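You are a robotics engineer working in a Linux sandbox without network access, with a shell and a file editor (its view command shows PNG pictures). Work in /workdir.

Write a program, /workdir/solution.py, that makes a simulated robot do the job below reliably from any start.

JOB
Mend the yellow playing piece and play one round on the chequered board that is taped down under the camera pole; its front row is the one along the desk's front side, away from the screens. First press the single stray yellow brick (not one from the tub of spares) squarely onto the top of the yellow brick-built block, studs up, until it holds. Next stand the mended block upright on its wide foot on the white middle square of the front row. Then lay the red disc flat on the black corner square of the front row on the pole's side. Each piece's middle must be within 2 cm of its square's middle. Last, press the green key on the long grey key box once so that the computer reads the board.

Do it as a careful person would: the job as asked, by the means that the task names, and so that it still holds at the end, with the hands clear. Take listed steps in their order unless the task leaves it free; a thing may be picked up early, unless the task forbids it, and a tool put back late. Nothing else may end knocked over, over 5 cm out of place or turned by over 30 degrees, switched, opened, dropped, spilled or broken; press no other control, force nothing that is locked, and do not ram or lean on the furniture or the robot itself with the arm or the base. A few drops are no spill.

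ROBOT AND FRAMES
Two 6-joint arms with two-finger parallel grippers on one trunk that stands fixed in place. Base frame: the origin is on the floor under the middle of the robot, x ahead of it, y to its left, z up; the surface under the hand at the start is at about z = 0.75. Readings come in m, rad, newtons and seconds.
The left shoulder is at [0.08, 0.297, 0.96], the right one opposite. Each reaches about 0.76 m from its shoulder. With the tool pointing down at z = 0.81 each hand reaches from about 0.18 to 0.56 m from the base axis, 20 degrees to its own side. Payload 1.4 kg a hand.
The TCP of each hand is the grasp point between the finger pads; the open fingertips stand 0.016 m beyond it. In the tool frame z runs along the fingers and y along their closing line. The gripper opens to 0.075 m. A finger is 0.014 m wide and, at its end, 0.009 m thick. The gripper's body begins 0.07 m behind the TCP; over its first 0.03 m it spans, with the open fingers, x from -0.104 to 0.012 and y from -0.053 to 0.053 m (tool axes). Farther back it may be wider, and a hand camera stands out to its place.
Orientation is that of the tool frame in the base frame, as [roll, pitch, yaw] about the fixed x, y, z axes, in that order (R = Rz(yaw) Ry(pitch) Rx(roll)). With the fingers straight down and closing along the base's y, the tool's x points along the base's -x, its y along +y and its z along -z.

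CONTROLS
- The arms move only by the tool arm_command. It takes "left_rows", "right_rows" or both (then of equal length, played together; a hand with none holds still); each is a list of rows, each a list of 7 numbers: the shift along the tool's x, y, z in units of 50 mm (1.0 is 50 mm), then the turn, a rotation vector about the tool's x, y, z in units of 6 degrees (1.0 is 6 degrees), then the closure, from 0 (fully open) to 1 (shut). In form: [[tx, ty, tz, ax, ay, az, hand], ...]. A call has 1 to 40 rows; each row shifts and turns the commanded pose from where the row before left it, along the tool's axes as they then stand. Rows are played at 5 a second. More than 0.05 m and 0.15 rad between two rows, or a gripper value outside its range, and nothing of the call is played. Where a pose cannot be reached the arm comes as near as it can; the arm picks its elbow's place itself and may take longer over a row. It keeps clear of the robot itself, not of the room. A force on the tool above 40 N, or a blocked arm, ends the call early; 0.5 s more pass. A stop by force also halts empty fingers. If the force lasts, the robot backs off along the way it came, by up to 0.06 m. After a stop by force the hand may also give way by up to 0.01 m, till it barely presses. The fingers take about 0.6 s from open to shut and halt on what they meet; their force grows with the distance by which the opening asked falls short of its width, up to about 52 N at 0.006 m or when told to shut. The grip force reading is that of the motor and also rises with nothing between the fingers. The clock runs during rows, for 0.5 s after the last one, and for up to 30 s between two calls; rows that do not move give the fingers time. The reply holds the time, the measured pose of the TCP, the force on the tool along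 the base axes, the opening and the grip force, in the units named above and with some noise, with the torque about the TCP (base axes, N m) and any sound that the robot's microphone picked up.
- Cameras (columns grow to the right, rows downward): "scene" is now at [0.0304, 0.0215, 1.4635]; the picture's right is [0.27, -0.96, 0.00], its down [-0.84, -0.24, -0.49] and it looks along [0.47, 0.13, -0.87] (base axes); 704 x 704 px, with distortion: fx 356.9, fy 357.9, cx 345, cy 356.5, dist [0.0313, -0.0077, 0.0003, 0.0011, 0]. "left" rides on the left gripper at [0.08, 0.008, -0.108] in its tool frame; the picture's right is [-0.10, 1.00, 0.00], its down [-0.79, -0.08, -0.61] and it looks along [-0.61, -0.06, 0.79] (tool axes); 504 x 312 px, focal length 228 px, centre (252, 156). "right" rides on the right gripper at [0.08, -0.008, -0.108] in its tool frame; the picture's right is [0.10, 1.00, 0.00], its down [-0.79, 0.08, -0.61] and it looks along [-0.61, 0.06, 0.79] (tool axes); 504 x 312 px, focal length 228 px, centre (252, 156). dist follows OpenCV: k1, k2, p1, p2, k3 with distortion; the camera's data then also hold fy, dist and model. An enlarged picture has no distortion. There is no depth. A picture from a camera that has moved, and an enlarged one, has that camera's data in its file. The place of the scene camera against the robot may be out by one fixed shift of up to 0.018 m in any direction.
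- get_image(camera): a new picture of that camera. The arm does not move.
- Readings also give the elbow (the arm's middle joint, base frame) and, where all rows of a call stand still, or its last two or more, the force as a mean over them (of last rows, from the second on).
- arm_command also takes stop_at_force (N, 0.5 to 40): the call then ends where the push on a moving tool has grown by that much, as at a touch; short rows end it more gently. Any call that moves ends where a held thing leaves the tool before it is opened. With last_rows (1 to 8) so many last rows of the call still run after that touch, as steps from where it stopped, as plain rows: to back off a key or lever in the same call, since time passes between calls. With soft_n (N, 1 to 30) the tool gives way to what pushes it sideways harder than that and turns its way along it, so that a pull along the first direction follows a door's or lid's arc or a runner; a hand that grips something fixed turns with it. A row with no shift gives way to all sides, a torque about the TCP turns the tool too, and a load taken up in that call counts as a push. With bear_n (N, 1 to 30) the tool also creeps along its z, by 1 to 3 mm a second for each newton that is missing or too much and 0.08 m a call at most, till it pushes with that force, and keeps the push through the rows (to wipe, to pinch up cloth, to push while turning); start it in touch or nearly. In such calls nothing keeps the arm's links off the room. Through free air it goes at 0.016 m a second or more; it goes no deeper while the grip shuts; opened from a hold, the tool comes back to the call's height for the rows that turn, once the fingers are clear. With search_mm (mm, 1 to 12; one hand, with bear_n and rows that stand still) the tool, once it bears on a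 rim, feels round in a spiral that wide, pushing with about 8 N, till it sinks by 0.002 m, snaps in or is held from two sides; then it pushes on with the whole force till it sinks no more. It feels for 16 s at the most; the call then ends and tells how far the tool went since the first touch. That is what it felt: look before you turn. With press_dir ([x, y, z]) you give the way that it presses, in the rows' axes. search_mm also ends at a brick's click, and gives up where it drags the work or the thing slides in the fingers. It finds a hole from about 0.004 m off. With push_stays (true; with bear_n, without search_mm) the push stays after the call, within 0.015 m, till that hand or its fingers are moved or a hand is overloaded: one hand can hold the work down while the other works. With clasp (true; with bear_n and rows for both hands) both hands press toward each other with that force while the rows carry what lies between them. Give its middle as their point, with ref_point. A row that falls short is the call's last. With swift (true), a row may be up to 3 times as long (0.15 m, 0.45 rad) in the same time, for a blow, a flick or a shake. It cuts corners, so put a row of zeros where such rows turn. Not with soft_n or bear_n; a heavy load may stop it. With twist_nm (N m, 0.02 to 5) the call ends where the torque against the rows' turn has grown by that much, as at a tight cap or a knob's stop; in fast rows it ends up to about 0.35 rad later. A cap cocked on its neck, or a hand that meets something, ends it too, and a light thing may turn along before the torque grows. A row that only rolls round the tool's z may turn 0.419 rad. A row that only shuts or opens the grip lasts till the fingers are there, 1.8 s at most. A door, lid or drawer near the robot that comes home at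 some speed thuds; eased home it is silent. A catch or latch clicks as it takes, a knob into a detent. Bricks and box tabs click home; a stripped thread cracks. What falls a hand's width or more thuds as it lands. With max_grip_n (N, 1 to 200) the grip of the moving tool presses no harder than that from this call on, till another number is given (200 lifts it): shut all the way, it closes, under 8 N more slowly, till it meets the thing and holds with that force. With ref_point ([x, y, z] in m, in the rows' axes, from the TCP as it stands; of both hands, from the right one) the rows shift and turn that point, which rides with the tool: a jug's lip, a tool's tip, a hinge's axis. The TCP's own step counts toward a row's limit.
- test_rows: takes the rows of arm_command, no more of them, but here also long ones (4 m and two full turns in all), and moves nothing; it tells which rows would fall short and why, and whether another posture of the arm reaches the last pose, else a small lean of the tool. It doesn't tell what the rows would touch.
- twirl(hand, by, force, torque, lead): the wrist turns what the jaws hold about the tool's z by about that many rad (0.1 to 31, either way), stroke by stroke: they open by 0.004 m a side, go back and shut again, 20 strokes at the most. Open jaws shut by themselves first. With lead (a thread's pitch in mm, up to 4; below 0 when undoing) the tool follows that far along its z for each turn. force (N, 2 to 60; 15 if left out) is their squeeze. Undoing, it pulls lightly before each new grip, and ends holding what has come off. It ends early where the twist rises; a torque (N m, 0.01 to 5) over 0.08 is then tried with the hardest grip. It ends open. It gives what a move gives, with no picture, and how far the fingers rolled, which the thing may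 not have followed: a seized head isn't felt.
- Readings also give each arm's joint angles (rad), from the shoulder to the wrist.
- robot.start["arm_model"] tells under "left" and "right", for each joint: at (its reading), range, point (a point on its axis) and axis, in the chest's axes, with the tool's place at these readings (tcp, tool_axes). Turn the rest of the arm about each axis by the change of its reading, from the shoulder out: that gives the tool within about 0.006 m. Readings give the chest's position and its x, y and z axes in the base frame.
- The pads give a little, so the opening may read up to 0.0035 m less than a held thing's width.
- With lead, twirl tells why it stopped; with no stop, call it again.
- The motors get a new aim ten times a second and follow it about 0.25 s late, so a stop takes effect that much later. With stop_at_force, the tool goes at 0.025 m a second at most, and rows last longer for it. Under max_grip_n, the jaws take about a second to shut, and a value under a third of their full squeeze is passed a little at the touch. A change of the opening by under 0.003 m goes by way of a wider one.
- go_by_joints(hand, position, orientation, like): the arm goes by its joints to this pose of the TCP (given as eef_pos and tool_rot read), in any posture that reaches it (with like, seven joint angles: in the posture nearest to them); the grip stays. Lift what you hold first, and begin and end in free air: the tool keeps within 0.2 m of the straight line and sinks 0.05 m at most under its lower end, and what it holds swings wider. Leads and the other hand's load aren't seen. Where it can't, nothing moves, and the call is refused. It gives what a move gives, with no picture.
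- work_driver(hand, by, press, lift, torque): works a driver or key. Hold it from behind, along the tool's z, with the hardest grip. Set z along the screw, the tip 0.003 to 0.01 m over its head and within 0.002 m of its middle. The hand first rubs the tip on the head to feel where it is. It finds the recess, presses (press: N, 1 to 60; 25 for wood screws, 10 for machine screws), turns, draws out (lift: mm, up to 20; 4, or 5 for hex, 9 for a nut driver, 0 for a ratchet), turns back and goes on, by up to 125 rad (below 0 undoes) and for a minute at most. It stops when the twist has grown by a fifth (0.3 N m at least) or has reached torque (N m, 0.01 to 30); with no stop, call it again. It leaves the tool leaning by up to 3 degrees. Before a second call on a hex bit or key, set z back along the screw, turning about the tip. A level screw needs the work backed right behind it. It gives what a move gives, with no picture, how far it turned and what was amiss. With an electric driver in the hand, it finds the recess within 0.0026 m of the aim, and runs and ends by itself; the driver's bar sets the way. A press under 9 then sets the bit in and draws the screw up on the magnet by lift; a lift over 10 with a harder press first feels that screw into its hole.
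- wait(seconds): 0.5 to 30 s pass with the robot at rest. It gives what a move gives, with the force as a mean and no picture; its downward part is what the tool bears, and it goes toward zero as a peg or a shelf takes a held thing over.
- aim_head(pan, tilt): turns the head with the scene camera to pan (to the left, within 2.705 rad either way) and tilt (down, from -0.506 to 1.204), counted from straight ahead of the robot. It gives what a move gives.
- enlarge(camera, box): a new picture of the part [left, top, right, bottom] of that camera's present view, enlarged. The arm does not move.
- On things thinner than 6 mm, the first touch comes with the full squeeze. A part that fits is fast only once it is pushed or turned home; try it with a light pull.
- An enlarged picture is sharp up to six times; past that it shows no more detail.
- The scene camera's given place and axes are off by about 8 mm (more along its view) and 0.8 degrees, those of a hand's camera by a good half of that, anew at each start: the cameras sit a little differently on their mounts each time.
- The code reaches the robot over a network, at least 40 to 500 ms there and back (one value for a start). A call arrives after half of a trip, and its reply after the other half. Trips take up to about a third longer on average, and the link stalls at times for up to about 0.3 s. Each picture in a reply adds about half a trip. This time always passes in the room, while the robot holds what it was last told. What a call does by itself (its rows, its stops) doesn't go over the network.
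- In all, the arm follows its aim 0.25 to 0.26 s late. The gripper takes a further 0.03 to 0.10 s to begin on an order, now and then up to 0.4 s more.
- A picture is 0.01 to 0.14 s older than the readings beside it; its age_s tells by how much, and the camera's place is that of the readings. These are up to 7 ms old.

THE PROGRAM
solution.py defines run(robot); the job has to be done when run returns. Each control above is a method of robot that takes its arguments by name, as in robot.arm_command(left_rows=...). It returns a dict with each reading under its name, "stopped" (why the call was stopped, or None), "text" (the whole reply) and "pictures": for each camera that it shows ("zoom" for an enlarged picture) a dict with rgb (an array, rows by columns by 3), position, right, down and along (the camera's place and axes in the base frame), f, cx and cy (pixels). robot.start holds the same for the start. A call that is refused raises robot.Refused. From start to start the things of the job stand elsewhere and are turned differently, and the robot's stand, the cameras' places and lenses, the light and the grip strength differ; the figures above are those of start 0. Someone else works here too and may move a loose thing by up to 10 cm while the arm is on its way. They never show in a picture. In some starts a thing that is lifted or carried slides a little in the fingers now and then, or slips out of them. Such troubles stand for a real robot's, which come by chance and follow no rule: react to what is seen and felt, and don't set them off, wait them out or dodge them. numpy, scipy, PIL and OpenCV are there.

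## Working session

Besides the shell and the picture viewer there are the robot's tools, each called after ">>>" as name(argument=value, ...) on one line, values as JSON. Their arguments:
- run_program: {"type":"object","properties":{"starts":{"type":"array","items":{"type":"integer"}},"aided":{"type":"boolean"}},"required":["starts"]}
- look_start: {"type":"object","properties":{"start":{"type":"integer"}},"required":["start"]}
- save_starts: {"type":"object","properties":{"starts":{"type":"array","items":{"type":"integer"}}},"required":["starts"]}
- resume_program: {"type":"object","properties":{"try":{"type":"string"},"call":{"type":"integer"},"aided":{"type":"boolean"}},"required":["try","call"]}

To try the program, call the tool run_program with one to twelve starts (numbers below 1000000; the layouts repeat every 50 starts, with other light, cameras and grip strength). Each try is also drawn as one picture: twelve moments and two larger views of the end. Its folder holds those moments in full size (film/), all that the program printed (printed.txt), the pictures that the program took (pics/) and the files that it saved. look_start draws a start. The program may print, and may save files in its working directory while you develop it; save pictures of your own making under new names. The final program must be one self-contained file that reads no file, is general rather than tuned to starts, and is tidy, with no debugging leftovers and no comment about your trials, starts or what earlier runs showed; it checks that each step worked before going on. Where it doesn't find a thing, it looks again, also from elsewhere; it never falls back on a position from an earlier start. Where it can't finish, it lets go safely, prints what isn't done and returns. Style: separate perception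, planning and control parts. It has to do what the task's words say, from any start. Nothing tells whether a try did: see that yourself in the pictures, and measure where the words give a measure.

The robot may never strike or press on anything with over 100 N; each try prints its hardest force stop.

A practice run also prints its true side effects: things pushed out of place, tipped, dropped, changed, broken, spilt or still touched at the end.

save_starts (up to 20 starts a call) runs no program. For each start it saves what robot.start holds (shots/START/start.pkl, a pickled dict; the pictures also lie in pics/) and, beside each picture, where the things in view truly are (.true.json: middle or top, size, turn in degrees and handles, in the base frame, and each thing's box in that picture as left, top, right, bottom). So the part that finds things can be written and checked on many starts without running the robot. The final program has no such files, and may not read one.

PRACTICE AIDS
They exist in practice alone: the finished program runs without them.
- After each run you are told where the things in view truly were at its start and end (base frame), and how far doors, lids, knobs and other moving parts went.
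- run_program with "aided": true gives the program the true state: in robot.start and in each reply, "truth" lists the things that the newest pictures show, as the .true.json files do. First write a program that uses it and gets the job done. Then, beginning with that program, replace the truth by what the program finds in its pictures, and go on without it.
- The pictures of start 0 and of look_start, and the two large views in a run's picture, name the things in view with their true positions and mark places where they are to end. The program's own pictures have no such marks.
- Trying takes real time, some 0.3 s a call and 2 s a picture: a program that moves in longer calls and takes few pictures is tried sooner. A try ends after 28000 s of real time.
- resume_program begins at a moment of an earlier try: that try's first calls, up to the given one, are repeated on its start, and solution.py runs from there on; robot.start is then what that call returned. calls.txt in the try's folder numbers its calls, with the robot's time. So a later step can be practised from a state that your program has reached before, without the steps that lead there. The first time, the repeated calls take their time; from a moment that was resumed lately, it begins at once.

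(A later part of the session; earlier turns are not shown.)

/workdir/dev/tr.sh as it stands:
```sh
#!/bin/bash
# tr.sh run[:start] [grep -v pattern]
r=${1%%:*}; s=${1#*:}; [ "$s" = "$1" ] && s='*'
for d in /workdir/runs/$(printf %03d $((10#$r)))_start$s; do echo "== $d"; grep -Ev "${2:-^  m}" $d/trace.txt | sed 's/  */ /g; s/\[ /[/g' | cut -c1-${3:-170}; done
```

>>> run_program(starts=[28,5,8,17,18,21,23,10])

```text
start 28: the program ran to its end; ended at 734 s after 361 calls; force stops 0; side effects: none; picture: runs/035_start28/film.png
truly, at the start (base frame, m): middle brick middle [0.407, 0.023, 0.774], turned -99.0 degrees; block middle [0.399, 0.024, 0.755], turned -99.0 degrees; front centre square top [0.529, 0.113, 0.753], turned -90.0 degrees; disc middle [0.273, -0.164, 0.753], turned -37.0 degrees; front right square top [0.529, 0.055, 0.753], turned -90.0 degrees; read key middle [0.549, -0.194, 0.782], slid to -0.0 (shut 0.0, open 0.002); lower brick middle [0.407, 0.023, 0.764], turned -99.0 degrees; foot brick middle [0.415, 0.022, 0.755], turned -99.0 degrees; top brick middle [0.32, 0.18, 0.755], turned -90.0 degrees; hint key middle [0.549, -0.228, 0.781], slid to -0.0 (shut 0.0, open 0.002); new key middle [0.549, -0.262, 0.781], slid to -0.0 (shut 0.0, open 0.002); key box middle [0.545, -0.27, 0.765], turned -90.0 degrees; camera shutter middle [0.573, 0.091, 1.225], slid to 0.022 (shut 0.0, open 0.022); save key middle [0.549, -0.296, 0.781], slid to -0.0 (shut 0.0, open 0.002); level dial middle [0.547, -0.34, 0.788], turned to 0.0 degrees (shut 0.0, open 70.0); camera lead middle [0.709, -0.176, 1.079]
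truly, at the end (base frame, m): middle brick middle [0.527, 0.12, 0.777], turned -120.0 degrees; block middle [0.52, 0.124, 0.758], turned -120.0 degrees; front centre square top [0.529, 0.113, 0.753], turned -90.0 degrees; disc middle [0.529, 0.053, 0.756], turned -22.0 degrees; front right square top [0.529, 0.055, 0.753], turned -90.0 degrees; read key middle [0.549, -0.194, 0.782], slid to -0.0 (shut 0.0, open 0.002); level dial middle [0.547, -0.34, 0.788], turned to 0.0 degrees (shut 0.0, open 70.0); save key middle [0.549, -0.296, 0.781], slid to -0.0 (shut 0.0, open 0.002); new key middle [0.549, -0.262, 0.781], slid to -0.0 (shut 0.0, open 0.002); white wire middle [0.55, 0.451, 0.754]; key box middle [0.545, -0.27, 0.765], turned -90.0 degrees; hint key middle [0.549, -0.228, 0.781], slid to -0.0 (shut 0.0, open 0.002); piece tray middle [0.575, -0.485, 0.761], turned -90.0 degrees; red wire middle [0.589, 0.468, 0.754]; top brick middle [0.527, 0.12, 0.787], turned -120.0 degrees; lower brick middle [0.527, 0.12, 0.768], turned -120.0 degrees
truly, parts that move: read key slides from 0 (shut) to 2 (open) mm: -0 at the start, -0 to 1.5 on the way, -0 at the end; hint key slides from 0 (shut) to 2 (open) mm: -0 at the start, -0 to -0 on the way, -0 at the end; new key slides from 0 (shut) to 2 (open) mm: -0 at the start, -0 to -0 on the way, -0 at the end; camera shutter slides from 0 (shut) to 22 (open) mm: 22 at the start, 22 to 22 on the way, 22 at the end; save key slides from 0 (shut) to 2 (open) mm: -0 at the start, -0 to -0 on the way, -0 at the end; level dial turns from 0 (shut) to 70 (open) degrees: 0 at the start, 0 to 0 on the way, 0 at the end; wide monitor power key slides from 0 (shut) to 2 (open) mm: -0 at the start, -0 to -0 on the way, -0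 at the end; upright monitor power key slides from 0 (shut) to 2 (open) mm: -0 at the start, -0 to -0 on the way, -0 at the end
SCENARIO tipbr45@28
INJECT tipbr45
Setback: injected
t503 press<press snap 
t716 sink<tap click 
All steps are done.

start 5: the program ran to its end; ended at 294 s after 194 calls; force stops 0; side effects: none; picture: runs/035_start5/film.png
truly, at the start (base frame, m): middle brick middle [0.449, 0.004, 0.774], turned -139.0 degrees; block middle [0.444, 0.01, 0.755], turned -139.0 degrees; front centre square top [0.579, 0.113, 0.753], turned -90.0 degrees; disc middle [0.425, -0.07, 0.753], turned 62.0 degrees; front right square top [0.579, 0.055, 0.753], turned -90.0 degrees; read key middle [0.599, -0.194, 0.782], slid to -0.0 (shut 0.0, open 0.002); lower brick middle [0.449, 0.004, 0.764], turned -139.0 degrees; foot brick middle [0.454, -0.002, 0.755], turned -139.0 degrees; top brick middle [0.37, 0.18, 0.755], turned -90.0 degrees; hint key middle [0.599, -0.228, 0.781], slid to -0.0 (shut 0.0, open 0.002); key box middle [0.595, -0.27, 0.765], turned -90.0 degrees; level dial middle [0.597, -0.34, 0.788], turned to 0.0 degrees (shut 0.0, open 70.0); camera lead middle [0.759, -0.176, 1.079]; camera shutter middle [0.623, 0.091, 1.225], slid to 0.022 (shut 0.0, open 0.022)
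truly, at the end (base frame, m): middle brick middle [0.584, 0.117, 0.777], turned -103.0 degrees; block middle [0.576, 0.119, 0.758], turned -103.0 degrees; front centre square top [0.579, 0.113, 0.753], turned -90.0 degrees; disc middle [0.582, 0.054, 0.756], turned 30.0 degrees; front right square top [0.579, 0.055, 0.753], turned -90.0 degrees; read key middle [0.599, -0.194, 0.782], slid to -0.0 (shut 0.0, open 0.002); level dial middle [0.597, -0.34, 0.788], turned to 0.0 degrees (shut 0.0, open 70.0); save key middle [0.599, -0.296, 0.781], slid to -0.0 (shut 0.0, open 0.002); new key middle [0.599, -0.262, 0.781], slid to -0.0 (shut 0.0, open 0.002); key box middle [0.595, -0.27, 0.765], turned -90.0 degrees; white wire middle [0.6, 0.45, 0.754]; hint key middle [0.599, -0.228, 0.781], slid to -0.0 (shut 0.0, open 0.002); piece tray middle [0.625, -0.485, 0.761], turned -90.0 degrees; red wire middle [0.639, 0.468, 0.754]
truly, parts that move: read key slides from 0 (shut) to 2 (open) mm: -0 at the start, -0 to 1.5 on the way, -0 at the end; hint key slides from 0 (shut) to 2 (open) mm: -0 at the start, -0 to -0 on the way, -0 at the end; level dial turns from 0 (shut) to 70 (open) degrees: 0 at the start, 0 to 0 on the way, 0 at the end; camera shutter slides from 0 (shut) to 22 (open) mm: 22 at the start, 22 to 22 on the way, 22 at the end; save key slides from 0 (shut) to 2 (open) mm: -0 at the start, -0 to -0 on the way, -0 at the end; new key slides from 0 (shut) to 2 (open) mm: -0 at the start, -0 to -0 on the way, -0 at the end; upright monitor power key slides from 0 (shut) to 2 (open) mm: -0 at the start, -0 to -0 on the way, -0 at the end
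SCENARIO tipbr30@5
INJECT tipbr30
Setback: injected
t119 press<press snap 
t280 sink<tap click 
All steps are done.

start 8: the program ran to its end; ended at 1873 s after 947 calls; force stops 0; side effects: none; picture: runs/035_start8/film.png
truly, at the start (base frame, m): middle brick middle [0.401, 0.035, 0.774], turned 83.0 degrees; block middle [0.409, 0.034, 0.755], turned 83.0 degrees; front centre square top [0.529, 0.063, 0.753], turned -90.0 degrees; disc middle [0.375, -0.052, 0.753], turned 91.0 degrees; front right square top [0.529, 0.005, 0.753], turned -90.0 degrees; read key middle [0.549, -0.244, 0.782], slid to -0.0 (shut 0.0, open 0.002); top brick middle [0.32, 0.13, 0.755], turned -90.0 degrees; lower brick middle [0.401, 0.035, 0.764], turned 83.0 degrees; foot brick middle [0.393, 0.036, 0.755], turned 83.0 degrees; hint key middle [0.549, -0.278, 0.781], slid to -0.0 (shut 0.0, open 0.002); key box middle [0.545, -0.32, 0.765], turned -90.0 degrees; save key middle [0.549, -0.346, 0.781], slid to -0.0 (shut 0.0, open 0.002); level dial middle [0.547, -0.39, 0.788], turned to 0.0 degrees (shut 0.0, open 70.0); camera lead middle [0.709, -0.226, 1.079]; white wire middle [0.55, 0.4, 0.754]; camera shutter middle [0.573, 0.041, 1.225], slid to 0.022 (shut 0.0, open 0.022)
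truly, at the end (base frame, m): middle brick middle [0.401, 0.035, 0.774], turned 83.0 degrees; block middle [0.409, 0.034, 0.755], turned 83.0 degrees; front centre square top [0.529, 0.063, 0.753], turned -90.0 degrees; disc middle [0.375, -0.052, 0.753], turned 91.0 degrees; front right square top [0.529, 0.005, 0.753], turned -90.0 degrees; read key middle [0.549, -0.244, 0.782], slid to -0.0 (shut 0.0, open 0.002); level dial middle [0.547, -0.39, 0.788], turned to 0.0 degrees (shut 0.0, open 70.0); save key middle [0.549, -0.346, 0.781], slid to -0.0 (shut 0.0, open 0.002); new key middle [0.549, -0.312, 0.781], slid to -0.0 (shut 0.0, open 0.002); key box middle [0.545, -0.32, 0.765], turned -90.0 degrees; hint key middle [0.549, -0.278, 0.781], slid to -0.0 (shut 0.0, open 0.002); white wire middle [0.55, 0.4, 0.754]; red wire middle [0.589, 0.418, 0.754]; piece tray middle [0.575, -0.535, 0.761], turned -90.0 degrees; computer mouse middle [0.52, 0.635, 0.769], turned -82.0 degrees; lower brick middle [0.401, 0.035, 0.764], turned 83.0 degrees
truly, parts that move: read key slides from 0 (shut) to 2 (open) mm: -0 at the start, -0 to -0 on the way, -0 at the end; hint key slides from 0 (shut) to 2 (open) mm: -0 at the start, -0 to -0 on the way, -0 at the end; save key slides from 0 (shut) to 2 (open) mm: -0 at the start, -0 to -0 on the way, -0 at the end; level dial turns from 0 (shut) to 70 (open) degrees: 0 at the start, 0 to 0 on the way, 0 at the end; camera shutter slides from 0 (shut) to 22 (open) mm: 22 at the start, 22 to 22 on the way, 22 at the end; new key slides from 0 (shut) to 2 (open) mm: -0 at the start, -0 to -0 on the way, -0 at the end
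SCENARIO slipbr95@8
INJECT slipbr95
t60 travel<carry_over  injected slip
Setback: injected slip
Setback: not all of the pieces were found
Setback: not all of the pieces were found
Setback: not all of the pieces were found
Setback: not all of the pieces were found
Setback: not all of the pieces were found
Setback: not all of the pieces were found
Setback: not all of the pieces were found
Setback: not all of the pieces were found
Setback: not all of the pieces were found
Setback: not all of the pieces were found
Setback: not all of the pieces were found
Setback: not all of the pieces were found
Setback: not all of the pieces were found
Setback: not all of the pieces were found
Setback: not all of the pieces were found
Setback: not all of the pieces were found
Setback: not all of the pieces were found
Setback: not all of the pieces were found
Setback: not all of the pieces were found
Setback: not all of the pieces were found
Setback: not all of the pieces were found
Setback: not all of the pieces were found
Setback: not all of the pieces were found
Not done: press the brick onto the block; stand the block on its square; lay the disc on its square; press the green key

start 17: the program ran to its end; ended at 97 s after 65 calls; force stops 0; side effects: block/cap tipped; picture: runs/035_start17/film.png
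truly, at the start (base frame, m): middle brick middle [0.236, 0.126, 0.774], turned 166.0 degrees; block middle [0.238, 0.134, 0.755], turned 166.0 degrees; front centre square top [0.529, 0.113, 0.753], turned -90.0 degrees; disc middle [0.354, -0.123, 0.753], turned 170.0 degrees; front right square top [0.529, 0.055, 0.753], turned -90.0 degrees; read key middle [0.549, -0.194, 0.782], slid to -0.0 (shut 0.0, open 0.002); top brick middle [0.32, 0.18, 0.755], turned -90.0 degrees; lower brick middle [0.236, 0.126, 0.764], turned 166.0 degrees; foot brick middle [0.234, 0.118, 0.755], turned 166.0 degrees; hint key middle [0.549, -0.228, 0.781], slid to -0.0 (shut 0.0, open 0.002); new key middle [0.549, -0.262, 0.781], slid to -0.0 (shut 0.0, open 0.002); key box middle [0.545, -0.27, 0.765], turned -90.0 degrees; save key middle [0.549, -0.296, 0.781], slid to -0.0 (shut 0.0, open 0.002); camera shutter middle [0.573, 0.091, 1.225], slid to 0.022 (shut 0.0, open 0.022); level dial middle [0.547, -0.34, 0.788], turned to 0.0 degrees (shut 0.0, open 70.0); white wire middle [0.55, 0.451, 0.754]
truly, at the end (base frame, m): middle brick middle [0.236, 0.126, 0.774], turned 166.0 degrees; block middle [0.238, 0.134, 0.755], turned 166.0 degrees; front centre square top [0.529, 0.113, 0.753], turned -90.0 degrees; disc middle [0.354, -0.123, 0.753], turned 170.0 degrees; front right square top [0.529, 0.055, 0.753], turned -90.0 degrees; read key middle [0.549, -0.194, 0.782], slid to -0.0 (shut 0.0, open 0.002); top brick middle [0.377, 0.206, 0.758], turned -40.0 degrees; lower brick middle [0.236, 0.126, 0.764], turned 166.0 degrees; foot brick middle [0.234, 0.118, 0.755], turned 166.0 degrees; level dial middle [0.547, -0.34, 0.788], turned to 0.0 degrees (shut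 0.0, open 70.0); save key middle [0.549, -0.296, 0.781], slid to -0.0 (shut 0.0, open 0.002); new key middle [0.549, -0.262, 0.781], slid to -0.0 (shut 0.0, open 0.002); key box middle [0.545, -0.27, 0.765], turned -90.0 degrees; hint key middle [0.549, -0.228, 0.781], slid to -0.0 (shut 0.0, open 0.002); white wire middle [0.55, 0.451, 0.754]; piece tray middle [0.575, -0.485, 0.761], turned -90.0 degrees
truly, parts that move: read key slides from 0 (shut) to 2 (open) mm: -0 at the start, -0 to -0 on the way, -0 at the end; hint key slides from 0 (shut) to 2 (open) mm: -0 at the start, -0 to -0 on the way, -0 at the end; new key slides from 0 (shut) to 2 (open) mm: -0 at the start, -0 to -0 on the way, -0 at the end; save key slides from 0 (shut) to 2 (open) mm: -0 at the start, -0 to -0 on the way, -0 at the end; camera shutter slides from 0 (shut) to 22 (open) mm: 22 at the start, 22 to 22 on the way, 22 at the end; level dial turns from 0 (shut) to 70 (open) degrees: 0 at the start, 0 to 0 on the way, 0 at the end
SCENARIO tipbr55@17
INJECT tipbr55
Setback: the left arm cannot go there
Setback: the left arm cannot go there
Setback: the left arm cannot go there
Setback: the left arm cannot go there
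Setback: the left arm cannot go there
Setback: the left arm cannot go there
Setback: the left arm cannot go there
Setback: the left arm cannot go there
Setback: the left arm cannot go there
Setback: the left arm cannot go there
Setback: the left arm cannot go there
Setback: the left arm cannot go there
Setback: the left arm cannot go there
Setback: the left arm cannot go there
Setback: the left arm cannot go there
Setback: the left arm cannot go there
Setback: the left arm cannot go there
Setback: the left arm cannot go there
Setback: the left arm cannot go there
Setback: the left arm cannot go there
Setback: the left arm cannot go there
Setback: the left arm cannot go there
Setback: the left arm cannot go there
Setback: the left arm cannot go there
Setback: the left arm cannot go there
Setback: the left arm cannot go there
Setback: the left arm cannot go there
Not done: press the brick onto the block; stand the block on its square; lay the disc on its square; press the green key

start 18: the program ran to its end; ended at 387 s after 267 calls; force stops 0; side effects: none; picture: runs/035_start18/film.png
truly, at the start (base frame, m): middle brick middle [0.292, -0.041, 0.774], turned 87.0 degrees; block middle [0.3, -0.042, 0.755], turned 87.0 degrees; front centre square top [0.579, 0.113, 0.753], turned -90.0 degrees; disc middle [0.453, -0.168, 0.753], turned 123.0 degrees; front right square top [0.579, 0.055, 0.753], turned -90.0 degrees; read key middle [0.599, -0.194, 0.782], slid to -0.0 (shut 0.0, open 0.002); top brick middle [0.37, 0.18, 0.755], turned -90.0 degrees; lower brick middle [0.292, -0.041, 0.764], turned 87.0 degrees; foot brick middle [0.284, -0.041, 0.755], turned 87.0 degrees; hint key middle [0.599, -0.228, 0.781], slid to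 -0.0 (shut 0.0, open 0.002); new key middle [0.599, -0.262, 0.781], slid to -0.0 (shut 0.0, open 0.002); key box middle [0.595, -0.27, 0.765], turned -90.0 degrees; save key middle [0.599, -0.296, 0.781], slid to -0.0 (shut 0.0, open 0.002); level dial middle [0.597, -0.34, 0.788], turned to 0.0 degrees (shut 0.0, open 70.0); camera shutter middle [0.623, 0.091, 1.225], slid to 0.022 (shut 0.0, open 0.022); camera lead middle [0.759, -0.176, 1.079]
truly, at the end (base frame, m): middle brick middle [0.579, 0.115, 0.777], turned 165.0 degrees; block middle [0.581, 0.123, 0.758], turned 165.0 degrees; front centre square top [0.579, 0.113, 0.753], turned -90.0 degrees; disc middle [0.584, 0.055, 0.756], turned 155.0 degrees; front right square top [0.579, 0.055, 0.753], turned -90.0 degrees; read key middle [0.599, -0.194, 0.782], slid to -0.0 (shut 0.0, open 0.002); level dial middle [0.597, -0.34, 0.788], turned to 0.0 degrees (shut 0.0, open 70.0); save key middle [0.599, -0.296, 0.781], slid to -0.0 (shut 0.0, open 0.002); new key middle [0.599, -0.262, 0.781], slid to -0.0 (shut 0.0, open 0.002); key box middle [0.595, -0.27, 0.765], turned -90.0 degrees; white wire middle [0.6, 0.45, 0.754]; hint key middle [0.599, -0.228, 0.781], slid to -0.0 (shut 0.0, open 0.002); piece tray middle [0.625, -0.485, 0.761], turned -90.0 degrees; red wire middle [0.639, 0.468, 0.754]
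truly, parts that move: read key slides from 0 (shut) to 2 (open) mm: -0 at the start, -0 to 1.5 on the way, -0 at the end; hint key slides from 0 (shut) to 2 (open) mm: -0 at the start, -0 to -0 on the way, -0 at the end; new key slides from 0 (shut) to 2 (open) mm: -0 at the start, -0 to -0 on the way, -0 at the end; save key slides from 0 (shut) to 2 (open) mm: -0 at the start, -0 to -0 on the way, -0 at the end; level dial turns from 0 (shut) to 70 (open) degrees: 0 at the start, 0 to 0 on the way, 0 at the end; camera shutter slides from 0 (shut) to 22 (open) mm: 22 at the start, 22 to 22 on the way, 22 at the end; dimmer key slides from 0 (shut) to 2 (open) mm: -0 at the start, -0 to -0 on the way, -0 at the end; wide monitor power key slides from 0 (shut) to 2 (open) mm: -0 at the start, -0 to -0 on the way, -0 at the end
SCENARIO tipme45@18
t62 press<press snap 
INJECT tipme45
Setback: injected
t374 sink<tap click 
All steps are done.

start 21: the program ran to its end; ended at 321 s after 206 calls; force stops 0; side effects: none; picture: runs/035_start21/film.png
truly, at the start (base frame, m): middle brick middle [0.335, 0.07, 0.774], turned -39.0 degrees; block middle [0.33, 0.064, 0.755], turned -39.0 degrees; front centre square top [0.579, 0.113, 0.753], turned -90.0 degrees; disc middle [0.285, -0.169, 0.753], turned -111.0 degrees; front right square top [0.579, 0.055, 0.753], turned -90.0 degrees; read key middle [0.599, -0.194, 0.782], slid to -0.0 (shut 0.0, open 0.002); lower brick middle [0.335, 0.07, 0.764], turned -39.0 degrees; foot brick middle [0.34, 0.076, 0.755], turned -39.0 degrees; top brick middle [0.37, 0.18, 0.755], turned -90.0 degrees; camera shutter middle [0.623, 0.091, 1.225], slid to 0.022 (shut 0.0, open 0.022); hint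 key middle [0.599, -0.228, 0.781], slid to -0.0 (shut 0.0, open 0.002); new key middle [0.599, -0.262, 0.781], slid to -0.0 (shut 0.0, open 0.002)
truly, at the end (base frame, m): middle brick middle [0.578, 0.117, 0.777], turned -15.0 degrees; block middle [0.576, 0.109, 0.758], turned -15.0 degrees; front centre square top [0.579, 0.113, 0.753], turned -90.0 degrees; disc middle [0.585, 0.058, 0.756], turned -170.0 degrees; front right square top [0.579, 0.055, 0.753], turned -90.0 degrees; read key middle [0.599, -0.194, 0.782], slid to -0.0 (shut 0.0, open 0.002); level dial middle [0.597, -0.34, 0.788], turned to 0.0 degrees (shut 0.0, open 70.0); save key middle [0.599, -0.296, 0.781], slid to -0.0 (shut 0.0, open 0.002); new key middle [0.599, -0.262, 0.781], slid to -0.0 (shut 0.0, open 0.002); key box middle [0.595, -0.27, 0.765], turned -90.0 degrees; white wire middle [0.6, 0.45, 0.754]; hint key middle [0.599, -0.228, 0.781], slid to -0.0 (shut 0.0, open 0.002); piece tray middle [0.625, -0.485, 0.761], turned -90.0 degrees; red wire middle [0.639, 0.468, 0.754]
truly, parts that move: read key slides from 0 (shut) to 2 (open) mm: -0 at the start, -0 to 1.5 on the way, -0 at the end; camera shutter slides from 0 (shut) to 22 (open) mm: 22 at the start, 22 to 22 on the way, 22 at the end; hint key slides from 0 (shut) to 2 (open) mm: -0 at the start, -0 to -0 on the way, -0 at the end; new key slides from 0 (shut) to 2 (open) mm: -0 at the start, -0 to -0 on the way, -0 at the end; level dial turns from 0 (shut) to 70 (open) degrees: 0 at the start, 0 to 0 on the way, 0 at the end; save key slides from 0 (shut) to 2 (open) mm: -0 at the start, -0 to -0 on the way, -0 at the end; wide monitor power key slides from 0 (shut) to 2 (open) mm: -0 at the start, -0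 to -0 on the way, -0 at the end; upright monitor power key slides from 0 (shut) to 2 (open) mm: -0 at the start, -0 to -0 on the way, -0 at the end
SCENARIO slipme95@21
t78 press<press snap 
INJECT slipme95
t142 travel<carry_over  injected slip
Setback: injected slip
t306 sink<tap click 
All steps are done.

start 23: the program ran to its end; ended at 2068 s after 1005 calls; force stops 0; side effects: block/lower tipped; block/lower was pushed out of place; block/lower came off; picture: runs/035_start23/film.png
truly, at the start (base frame, m): middle brick middle [0.333, 0.13, 0.774], turned -110.0 degrees; block middle [0.326, 0.133, 0.755], turned -110.0 degrees; front centre square top [0.629, 0.113, 0.753], turned -90.0 degrees; disc middle [0.345, -0.139, 0.753], turned 92.0 degrees; front right square top [0.629, 0.055, 0.753], turned -90.0 degrees; read key middle [0.649, -0.194, 0.782], slid to -0.0 (shut 0.0, open 0.002); lower brick middle [0.333, 0.13, 0.764], turned -110.0 degrees; foot brick middle [0.341, 0.127, 0.755], turned -110.0 degrees; top brick middle [0.42, 0.18, 0.755], turned -90.0 degrees; hint key middle [0.649, -0.228, 0.781], slid to -0.0 (shut 0.0, open 0.002); new key middle [0.649, -0.262, 0.781], slid to -0.0 (shut 0.0, open 0.002); key box middle [0.645, -0.27, 0.765], turned -90.0 degrees; save key middle [0.649, -0.296, 0.781], slid to -0.0 (shut 0.0, open 0.002); white wire middle [0.65, 0.45, 0.754]; level dial middle [0.647, -0.34, 0.788], turned to 0.0 degrees (shut 0.0, open 70.0)
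truly, at the end (base frame, m): middle brick middle [0.41, 0.17, 0.758], turned -114.0 degrees; block middle [0.308, 0.139, 0.755], turned -103.0 degrees; front centre square top [0.629, 0.113, 0.753], turned -90.0 degrees; disc middle [0.345, -0.139, 0.753], turned 92.0 degrees; front right square top [0.629, 0.055, 0.753], turned -90.0 degrees; read key middle [0.649, -0.194, 0.782], slid to -0.0 (shut 0.0, open 0.002); top brick middle [0.401, 0.174, 0.758], turned -114.0 degrees; lower brick middle [0.419, 0.166, 0.758], turned -114.0 degrees; foot brick middle [0.428, 0.163, 0.766], turned -114.0 degrees; level dial middle [0.647, -0.34, 0.788], turned to 0.0 degrees (shut 0.0, open 70.0); save key middle [0.649, -0.296, 0.781], slid to -0.0 (shut 0.0, open 0.002); white wire middle [0.65, 0.45, 0.754]
truly, parts that move: read key slides from 0 (shut) to 2 (open) mm: -0 at the start, -0 to -0 on the way, -0 at the end; hint key slides from 0 (shut) to 2 (open) mm: -0 at the start, -0 to -0 on the way, -0 at the end; new key slides from 0 (shut) to 2 (open) mm: -0 at the start, -0 to -0 on the way, -0 at the end; save key slides from 0 (shut) to 2 (open) mm: -0 at the start, -0 to -0 on the way, -0 at the end; level dial turns from 0 (shut) to 70 (open) degrees: 0 at the start, 0 to 0 on the way, 0 at the end; camera shutter slides from 0 (shut) to 22 (open) mm: 22 at the start, 22 to 22 on the way, 22 at the end
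SCENARIO loose+slipme40@23
INJECT loose
Setback: injected
t144 press<press snap 
t154 sink<touch_down pop 
INJECT slipme40
t200 travel<carry_over  injected slip
Setback: injected slip
Setback: not all of the pieces were found
Setback: not all of the pieces were found
Setback: not all of the pieces were found
Setback: not all of the pieces were found
Setback: not all of the pieces were found
Setback: not all of the pieces were found
Setback: not all of the pieces were found
Setback: not all of the pieces were found
Setback: not all of the pieces were found
Setback: not all of the pieces were found
Setback: not all of the pieces were found
Setback: not all of the pieces were found
Setback: not all of the pieces were found
Setback: not all of the pieces were found
Setback: not all of the pieces were found
Setback: not all of the pieces were found
Setback: not all of the pieces were found
Setback: not all of the pieces were found
Setback: not all of the pieces were found
Setback: not all of the pieces were found
Setback: not all of the pieces were found
Not done: stand the block on its square; lay the disc on its square; press the green key

start 10: the program ran to its end; ended at 290 s after 204 calls; force stops 0; side effects: disc was dropped, not set down; picture: runs/035_start10/film.png
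truly, at the start (base frame, m): middle brick middle [0.248, 0.031, 0.774], turned -116.0 degrees; block middle [0.241, 0.034, 0.755], turned -116.0 degrees; front centre square top [0.529, 0.063, 0.753], turned -90.0 degrees; disc middle [0.431, -0.277, 0.753], turned 160.0 degrees; front right square top [0.529, 0.005, 0.753], turned -90.0 degrees; read key middle [0.549, -0.244, 0.782], slid to -0.0 (shut 0.0, open 0.002); top brick middle [0.32, 0.13, 0.755], turned -90.0 degrees; lower brick middle [0.248, 0.031, 0.764], turned -116.0 degrees; foot brick middle [0.255, 0.027, 0.755], turned -116.0 degrees; hint key middle [0.549, -0.278, 0.781], slid to -0.0 (shut 0.0, open 0.002); new key middle [0.549, -0.312, 0.781], slid to -0.0 (shut 0.0, open 0.002); key box middle [0.545, -0.32, 0.765], turned -90.0 degrees; save key middle [0.549, -0.346, 0.781], slid to -0.0 (shut 0.0, open 0.002); level dial middle [0.547, -0.39, 0.788], turned to 0.0 degrees (shut 0.0, open 70.0); camera shutter middle [0.573, 0.041, 1.225], slid to 0.022 (shut 0.0, open 0.022); camera lead middle [0.709, -0.226, 1.079]
truly, at the end (base frame, m): middle brick middle [0.528, 0.065, 0.777], turned -30.0 degrees; block middle [0.524, 0.058, 0.758], turned -30.0 degrees; front centre square top [0.529, 0.063, 0.753], turned -90.0 degrees; disc middle [0.539, 0.007, 0.756], turned -112.0 degrees; front right square top [0.529, 0.005, 0.753], turned -90.0 degrees; read key middle [0.549, -0.244, 0.782], slid to -0.0 (shut 0.0, open 0.002); level dial middle [0.547, -0.39, 0.788], turned to 0.0 degrees (shut 0.0, open 70.0); save key middle [0.549, -0.346, 0.781], slid to -0.0 (shut 0.0, open 0.002); new key middle [0.549, -0.312, 0.781], slid to -0.0 (shut 0.0, open 0.002); key box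 middle [0.545, -0.32, 0.765], turned -90.0 degrees; hint key middle [0.549, -0.278, 0.781], slid to -0.0 (shut 0.0, open 0.002); white wire middle [0.55, 0.4, 0.754]; red wire middle [0.589, 0.418, 0.754]; piece tray middle [0.575, -0.535, 0.761], turned -90.0 degrees; computer mouse middle [0.52, 0.635, 0.769], turned -82.0 degrees
truly, parts that move: read key slides from 0 (shut) to 2 (open) mm: -0 at the start, -0 to 1.5 on the way, -0 at the end; hint key slides from 0 (shut) to 2 (open) mm: -0 at the start, -0 to -0 on the way, -0 at the end; new key slides from 0 (shut) to 2 (open) mm: -0 at the start, -0 to -0 on the way, -0 at the end; save key slides from 0 (shut) to 2 (open) mm: -0 at the start, -0 to -0 on the way, -0 at the end; level dial turns from 0 (shut) to 70 (open) degrees: 0 at the start, 0 to 0 on the way, 0 at the end; camera shutter slides from 0 (shut) to 22 (open) mm: 22 at the start, 22 to 22 on the way, 22 at the end; upright monitor power key slides from 0 (shut) to 2 (open) mm: -0 at the start, -0 to -0 on the way, -0 at the end; wide monitor power key slides from 0 (shut) to 2 (open) mm: -0 at the start, -0 to -0 on the way, -0 at the end
SCENARIO hang+slipdi95@10
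t57 press<press snap 
INJECT hang
Setback: injected
INJECT slipdi95
t239 travel<carry_over thud injected slip
Setback: injected slip
t278 sink<tap click 
All steps are done.
```

```bash
cd /workdir; dev/tr.sh 35:23 zzz 150 | awk '/Setback: injected$/{f=1} f' | grep -v "find_pieces.*NONE" | head -n 75
```

```text
PRINT Setback: injected
 m67 l travel<park t100 [270.2 368.9 958.2] F-1.9 op23.3 
 m68 l travel<park t102 [260.1 380.6 966.9] F-0.9 op23.3 
 p31 find_pieces e192 o0.93 up1.0 MENDED 0.66 [329.5 132.1 742.3 -0. -0. 70.1]
 p32 find_pieces e72 o0.94 up1.0 DISC 0.89 [341.4 -140.3 758.7 -0. -0. -0. ]
explain_fits mended block [326.3 130.6 750. 0. 0. 70.1]; disc [345.2 -142. 750. -0. 0. -0. ]
plan_transfer brick left m1.16 w32 hold [0. 0. 90.] goal [404.8 57.9 750. -0. 0. 130.1]
 m74 l travel<sight t115 [324.3 133.1 841.6] F0.6 op45.2 
 p34 sight_piece e138 o0.91 up1.0 MENDED 0.65 [322.2 124.9 752.7 -2.5 -2.7 74. ]
 m77 l straddle<grip t118 [319.8 129.1 839.5] F-1.3 op45.2 
 m78 l run_in<straddle t119 [322.1 125.7 825.8] F2.0 op45.2 
 m79 l run_in<straddle t121 [319.6 127.1 816.6] F1.4 op45.2 
 p35 track_piece e186 o0.92 up1.0 MENDED 0.71 [321.8 125.5 752. -2.4 -1. 74. ]
 m81 l sink<straddle t124 [319.4 126.2 802.5] F2.0 op45.2 
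 p36 track_piece e205 o0.93 up1.0 MENDED 0.72 [321.1 125.4 751.7 -2.3 -0.8 73.8]
 m83 l sink<straddle t125 [319.6 126.2 801. ] F2.0 op45.2 
 m84 l set_opening<grip t126 [319.3 126. 801. ] F1.7 op30.6 
 m85 l rise<holds t128 [317. 128.4 815.1] F-2.1 op30.6 
 p37 gauge_hold edges BRICK 0.69 [317.3 127.3 794.2 -1. 0.6 74.4]
 p37 gauge_hold BRICK NONE ['0.57', '0.53', '0.47', '0.49']
gauge_hold [-0.4 -0.3 -20.9 0. 2.8 90. ]
 p38 track_piece e149 o0.90 up1.0 BLOCK 0.72 [316.6 126.6 751.8 -3. -2.6 76.3]
 p38 track_piece e143 o0.90 up1.0 BLOCK 0.72 [316.6 126.6 751.8 -2.9 -2.6 76.3]
 m88 l run_in<seat_brick t133 [313.6 128.3 806.1] F1.6 op30.6 
 m89 l run_in<seat_brick t135 [312.9 129.4 802.9] F0.8 op30.6 
 m90 l run_in<seat_brick t137 [314.4 129.3 805.5] F1.3 op30.6 
 p39 track_piece e160 o0.89 up1.0 BLOCK 0.75 [314.1 127.1 751.9 -2.6 -0.9 76.8]
 m92 l run_in<seat_brick t140 [313.8 129.2 804.1] F1.6 op30.6 
 p40 track_piece e160 o0.89 up1.0 BLOCK 0.76 [313.7 126.8 751.3 -2.6 -0.9 76.9]
 m94 l sink<seat_brick t142 [314.1 128.9 800.5] F4.0 op30.6 
 p41 gauge_seat edges BRICK 0.67 [314.6 127.9 780.2 -1.1 -0.3 77.3]
 p41 gauge_seat e169 o0.90 up1.0 BLOCK 0.76 [315.3 126.8 751.1 -3. -3.3 78. ]
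gauge_seat [-0.1 -0.4 1.2 3.3 -1.2 -0.8]
 m96 l press<press t144 [313.7 129.9 797.8] F13.9 op30.6 snap 
LOADED w32 F13.9/1.6 corr [0.1 0.2 0. 0. 0. 0.3] SNAP
 p42 gauge_seat edges BRICK 0.65 [316.5 128. 774.8 -3.2 -1.6 76.4]
 p42 gauge_seat e169 o0.93 up1.0 BLOCK 0.73 [315.5 127.9 749.4 -2.8 -3.9 77.5]
gauge_seat [-0.3 0.1 1.3 2.1 0.9 -1.1]
 m98 l press_home<prove_stack t146 [313.8 129.2 799.3] F2.8 op30.6 
 m99 l rise<holds t148 [311.4 130.8 814.4] F-2.8 op30.6 
 p43 gauge_hold edges BRICK 0.66 [310.1 130.9 795.9 1.9 0.8 79.5]
 p43 gauge_hold BRICK NONE ['0.56', '0.52', '0.47', '0.49']
gauge_hold [-2.4 0.1 -18.4 0. 4.6 90. ]
 p44 track_piece e133 o0.87 up1.0 BLOCK 0.71 [313.9 129.1 763.2 -1.7 -2.6 77.4]
 p44 track_piece e157 o0.91 up1.0 BLOCK 0.74 [312.1 129.4 766.3 -1.1 -0.4 77.5]
 m102 l run_in<set_down t152 [313.5 128.9 803.8] F1.9 op30.6 
 m103 l sink<touch_down t154 [314.1 128.1 800.3] F4.8 op30.6 pop 
 m104 l sink<touch_down t155 [314.3 128.1 800.6] F2.6 op30.6 
 m105 l set_opening<let_go t156 [314.2 128.1 800.5] F1.9 op39.4 
 m106 l rise<release t159 [312.3 129.5 861.4] F-2.9 op39.4 
 m107 l travel<park t164 [259.4 379.4 968.5] F-1.6 op39.4 
 p46 find_pieces e138 o0.89 up1.0 MENDED 0.61 [316.1 126.4 770.6 0. 0. 75.1]
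 p48 find_pieces e71 o0.95 up1.0 DISC 0.89 [341.9 -140.5 757.5 -0. -0. 0. ]
explain_fits mended block [324.8 130.4 750. -0. -0. 75.1]; disc [345.2 -141.9 750. -0. 0. 0. ]
plan_transfer mended block left m1.03 w16 hold [0. 36.8 -180. ] goal [631. 109.9 753. 0. 0. 164.7]
 m114 l travel<sight t176 [329.5 136. 827.8] F1.9 op29.4 
 p50 sight_piece e216 o0.91 up1.0 MENDED 0.69 [315.5 131. 755.1 -1.7 4.7 79.1]
 m117 l straddle<grip t178 [321.9 135.4 831.3] F1.1 op29.4 
 m118 l run_in<straddle t179 [320.4 136.6 820. ] F1.9 op29.4 
 m119 l run_in<straddle t182 [319. 135.9 812.9] F1.6 op29.4 
 m120 l run_in<straddle t184 [323.8 136.1 815.5] F1.5 op29.4 
 p51 track_piece e167 o0.90 up1.0 MENDED 0.67 [315.2 132.4 754.8 -0.7 4.9 78.5]
 m122 l run_in<straddle t187 [322.2 136.7 814.9] F1.8 op29.4 
 p52 track_piece e171 o0.92 up1.0 MENDED 0.66 [315.5 133.3 754.6 -0.6 4.8 78.3]
 m124 l sink<straddle t189 [322.9 136. 788.3] F2.1 op29.4 
 p53 track_piece e122 o0.80 up1.0 MENDED 0.70 [314.7 131.4 754.1 -0.7 5. 78.4]
 m126 l sink<straddle t191 [321.6 136.5 787.3] F1.5 op29.4 
 m127 l set_opening<grip t193 [321. 136.6 785.3] F1.6 op15.8 
 m128 l rise<pick_up t195 [317.7 137.7 822. ] F-2.9 op15.8 
 p54 gauge_hold edges MENDED 0.58 [313.6 132.4 790.7 0.2 5.5 79.6]
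 p54 gauge_hold MENDED NONE ['0.32', '0.54', '0.39']
gauge_hold [-16.6 0. -27.3 0. 37.7 -180. ]
PRINT INJECT slipme40
 m130 l travel<carry_over t200 [460.9 135.6 824.7] F0.4 op25.5 injected slip 
PRINT Setback: injected slip
```

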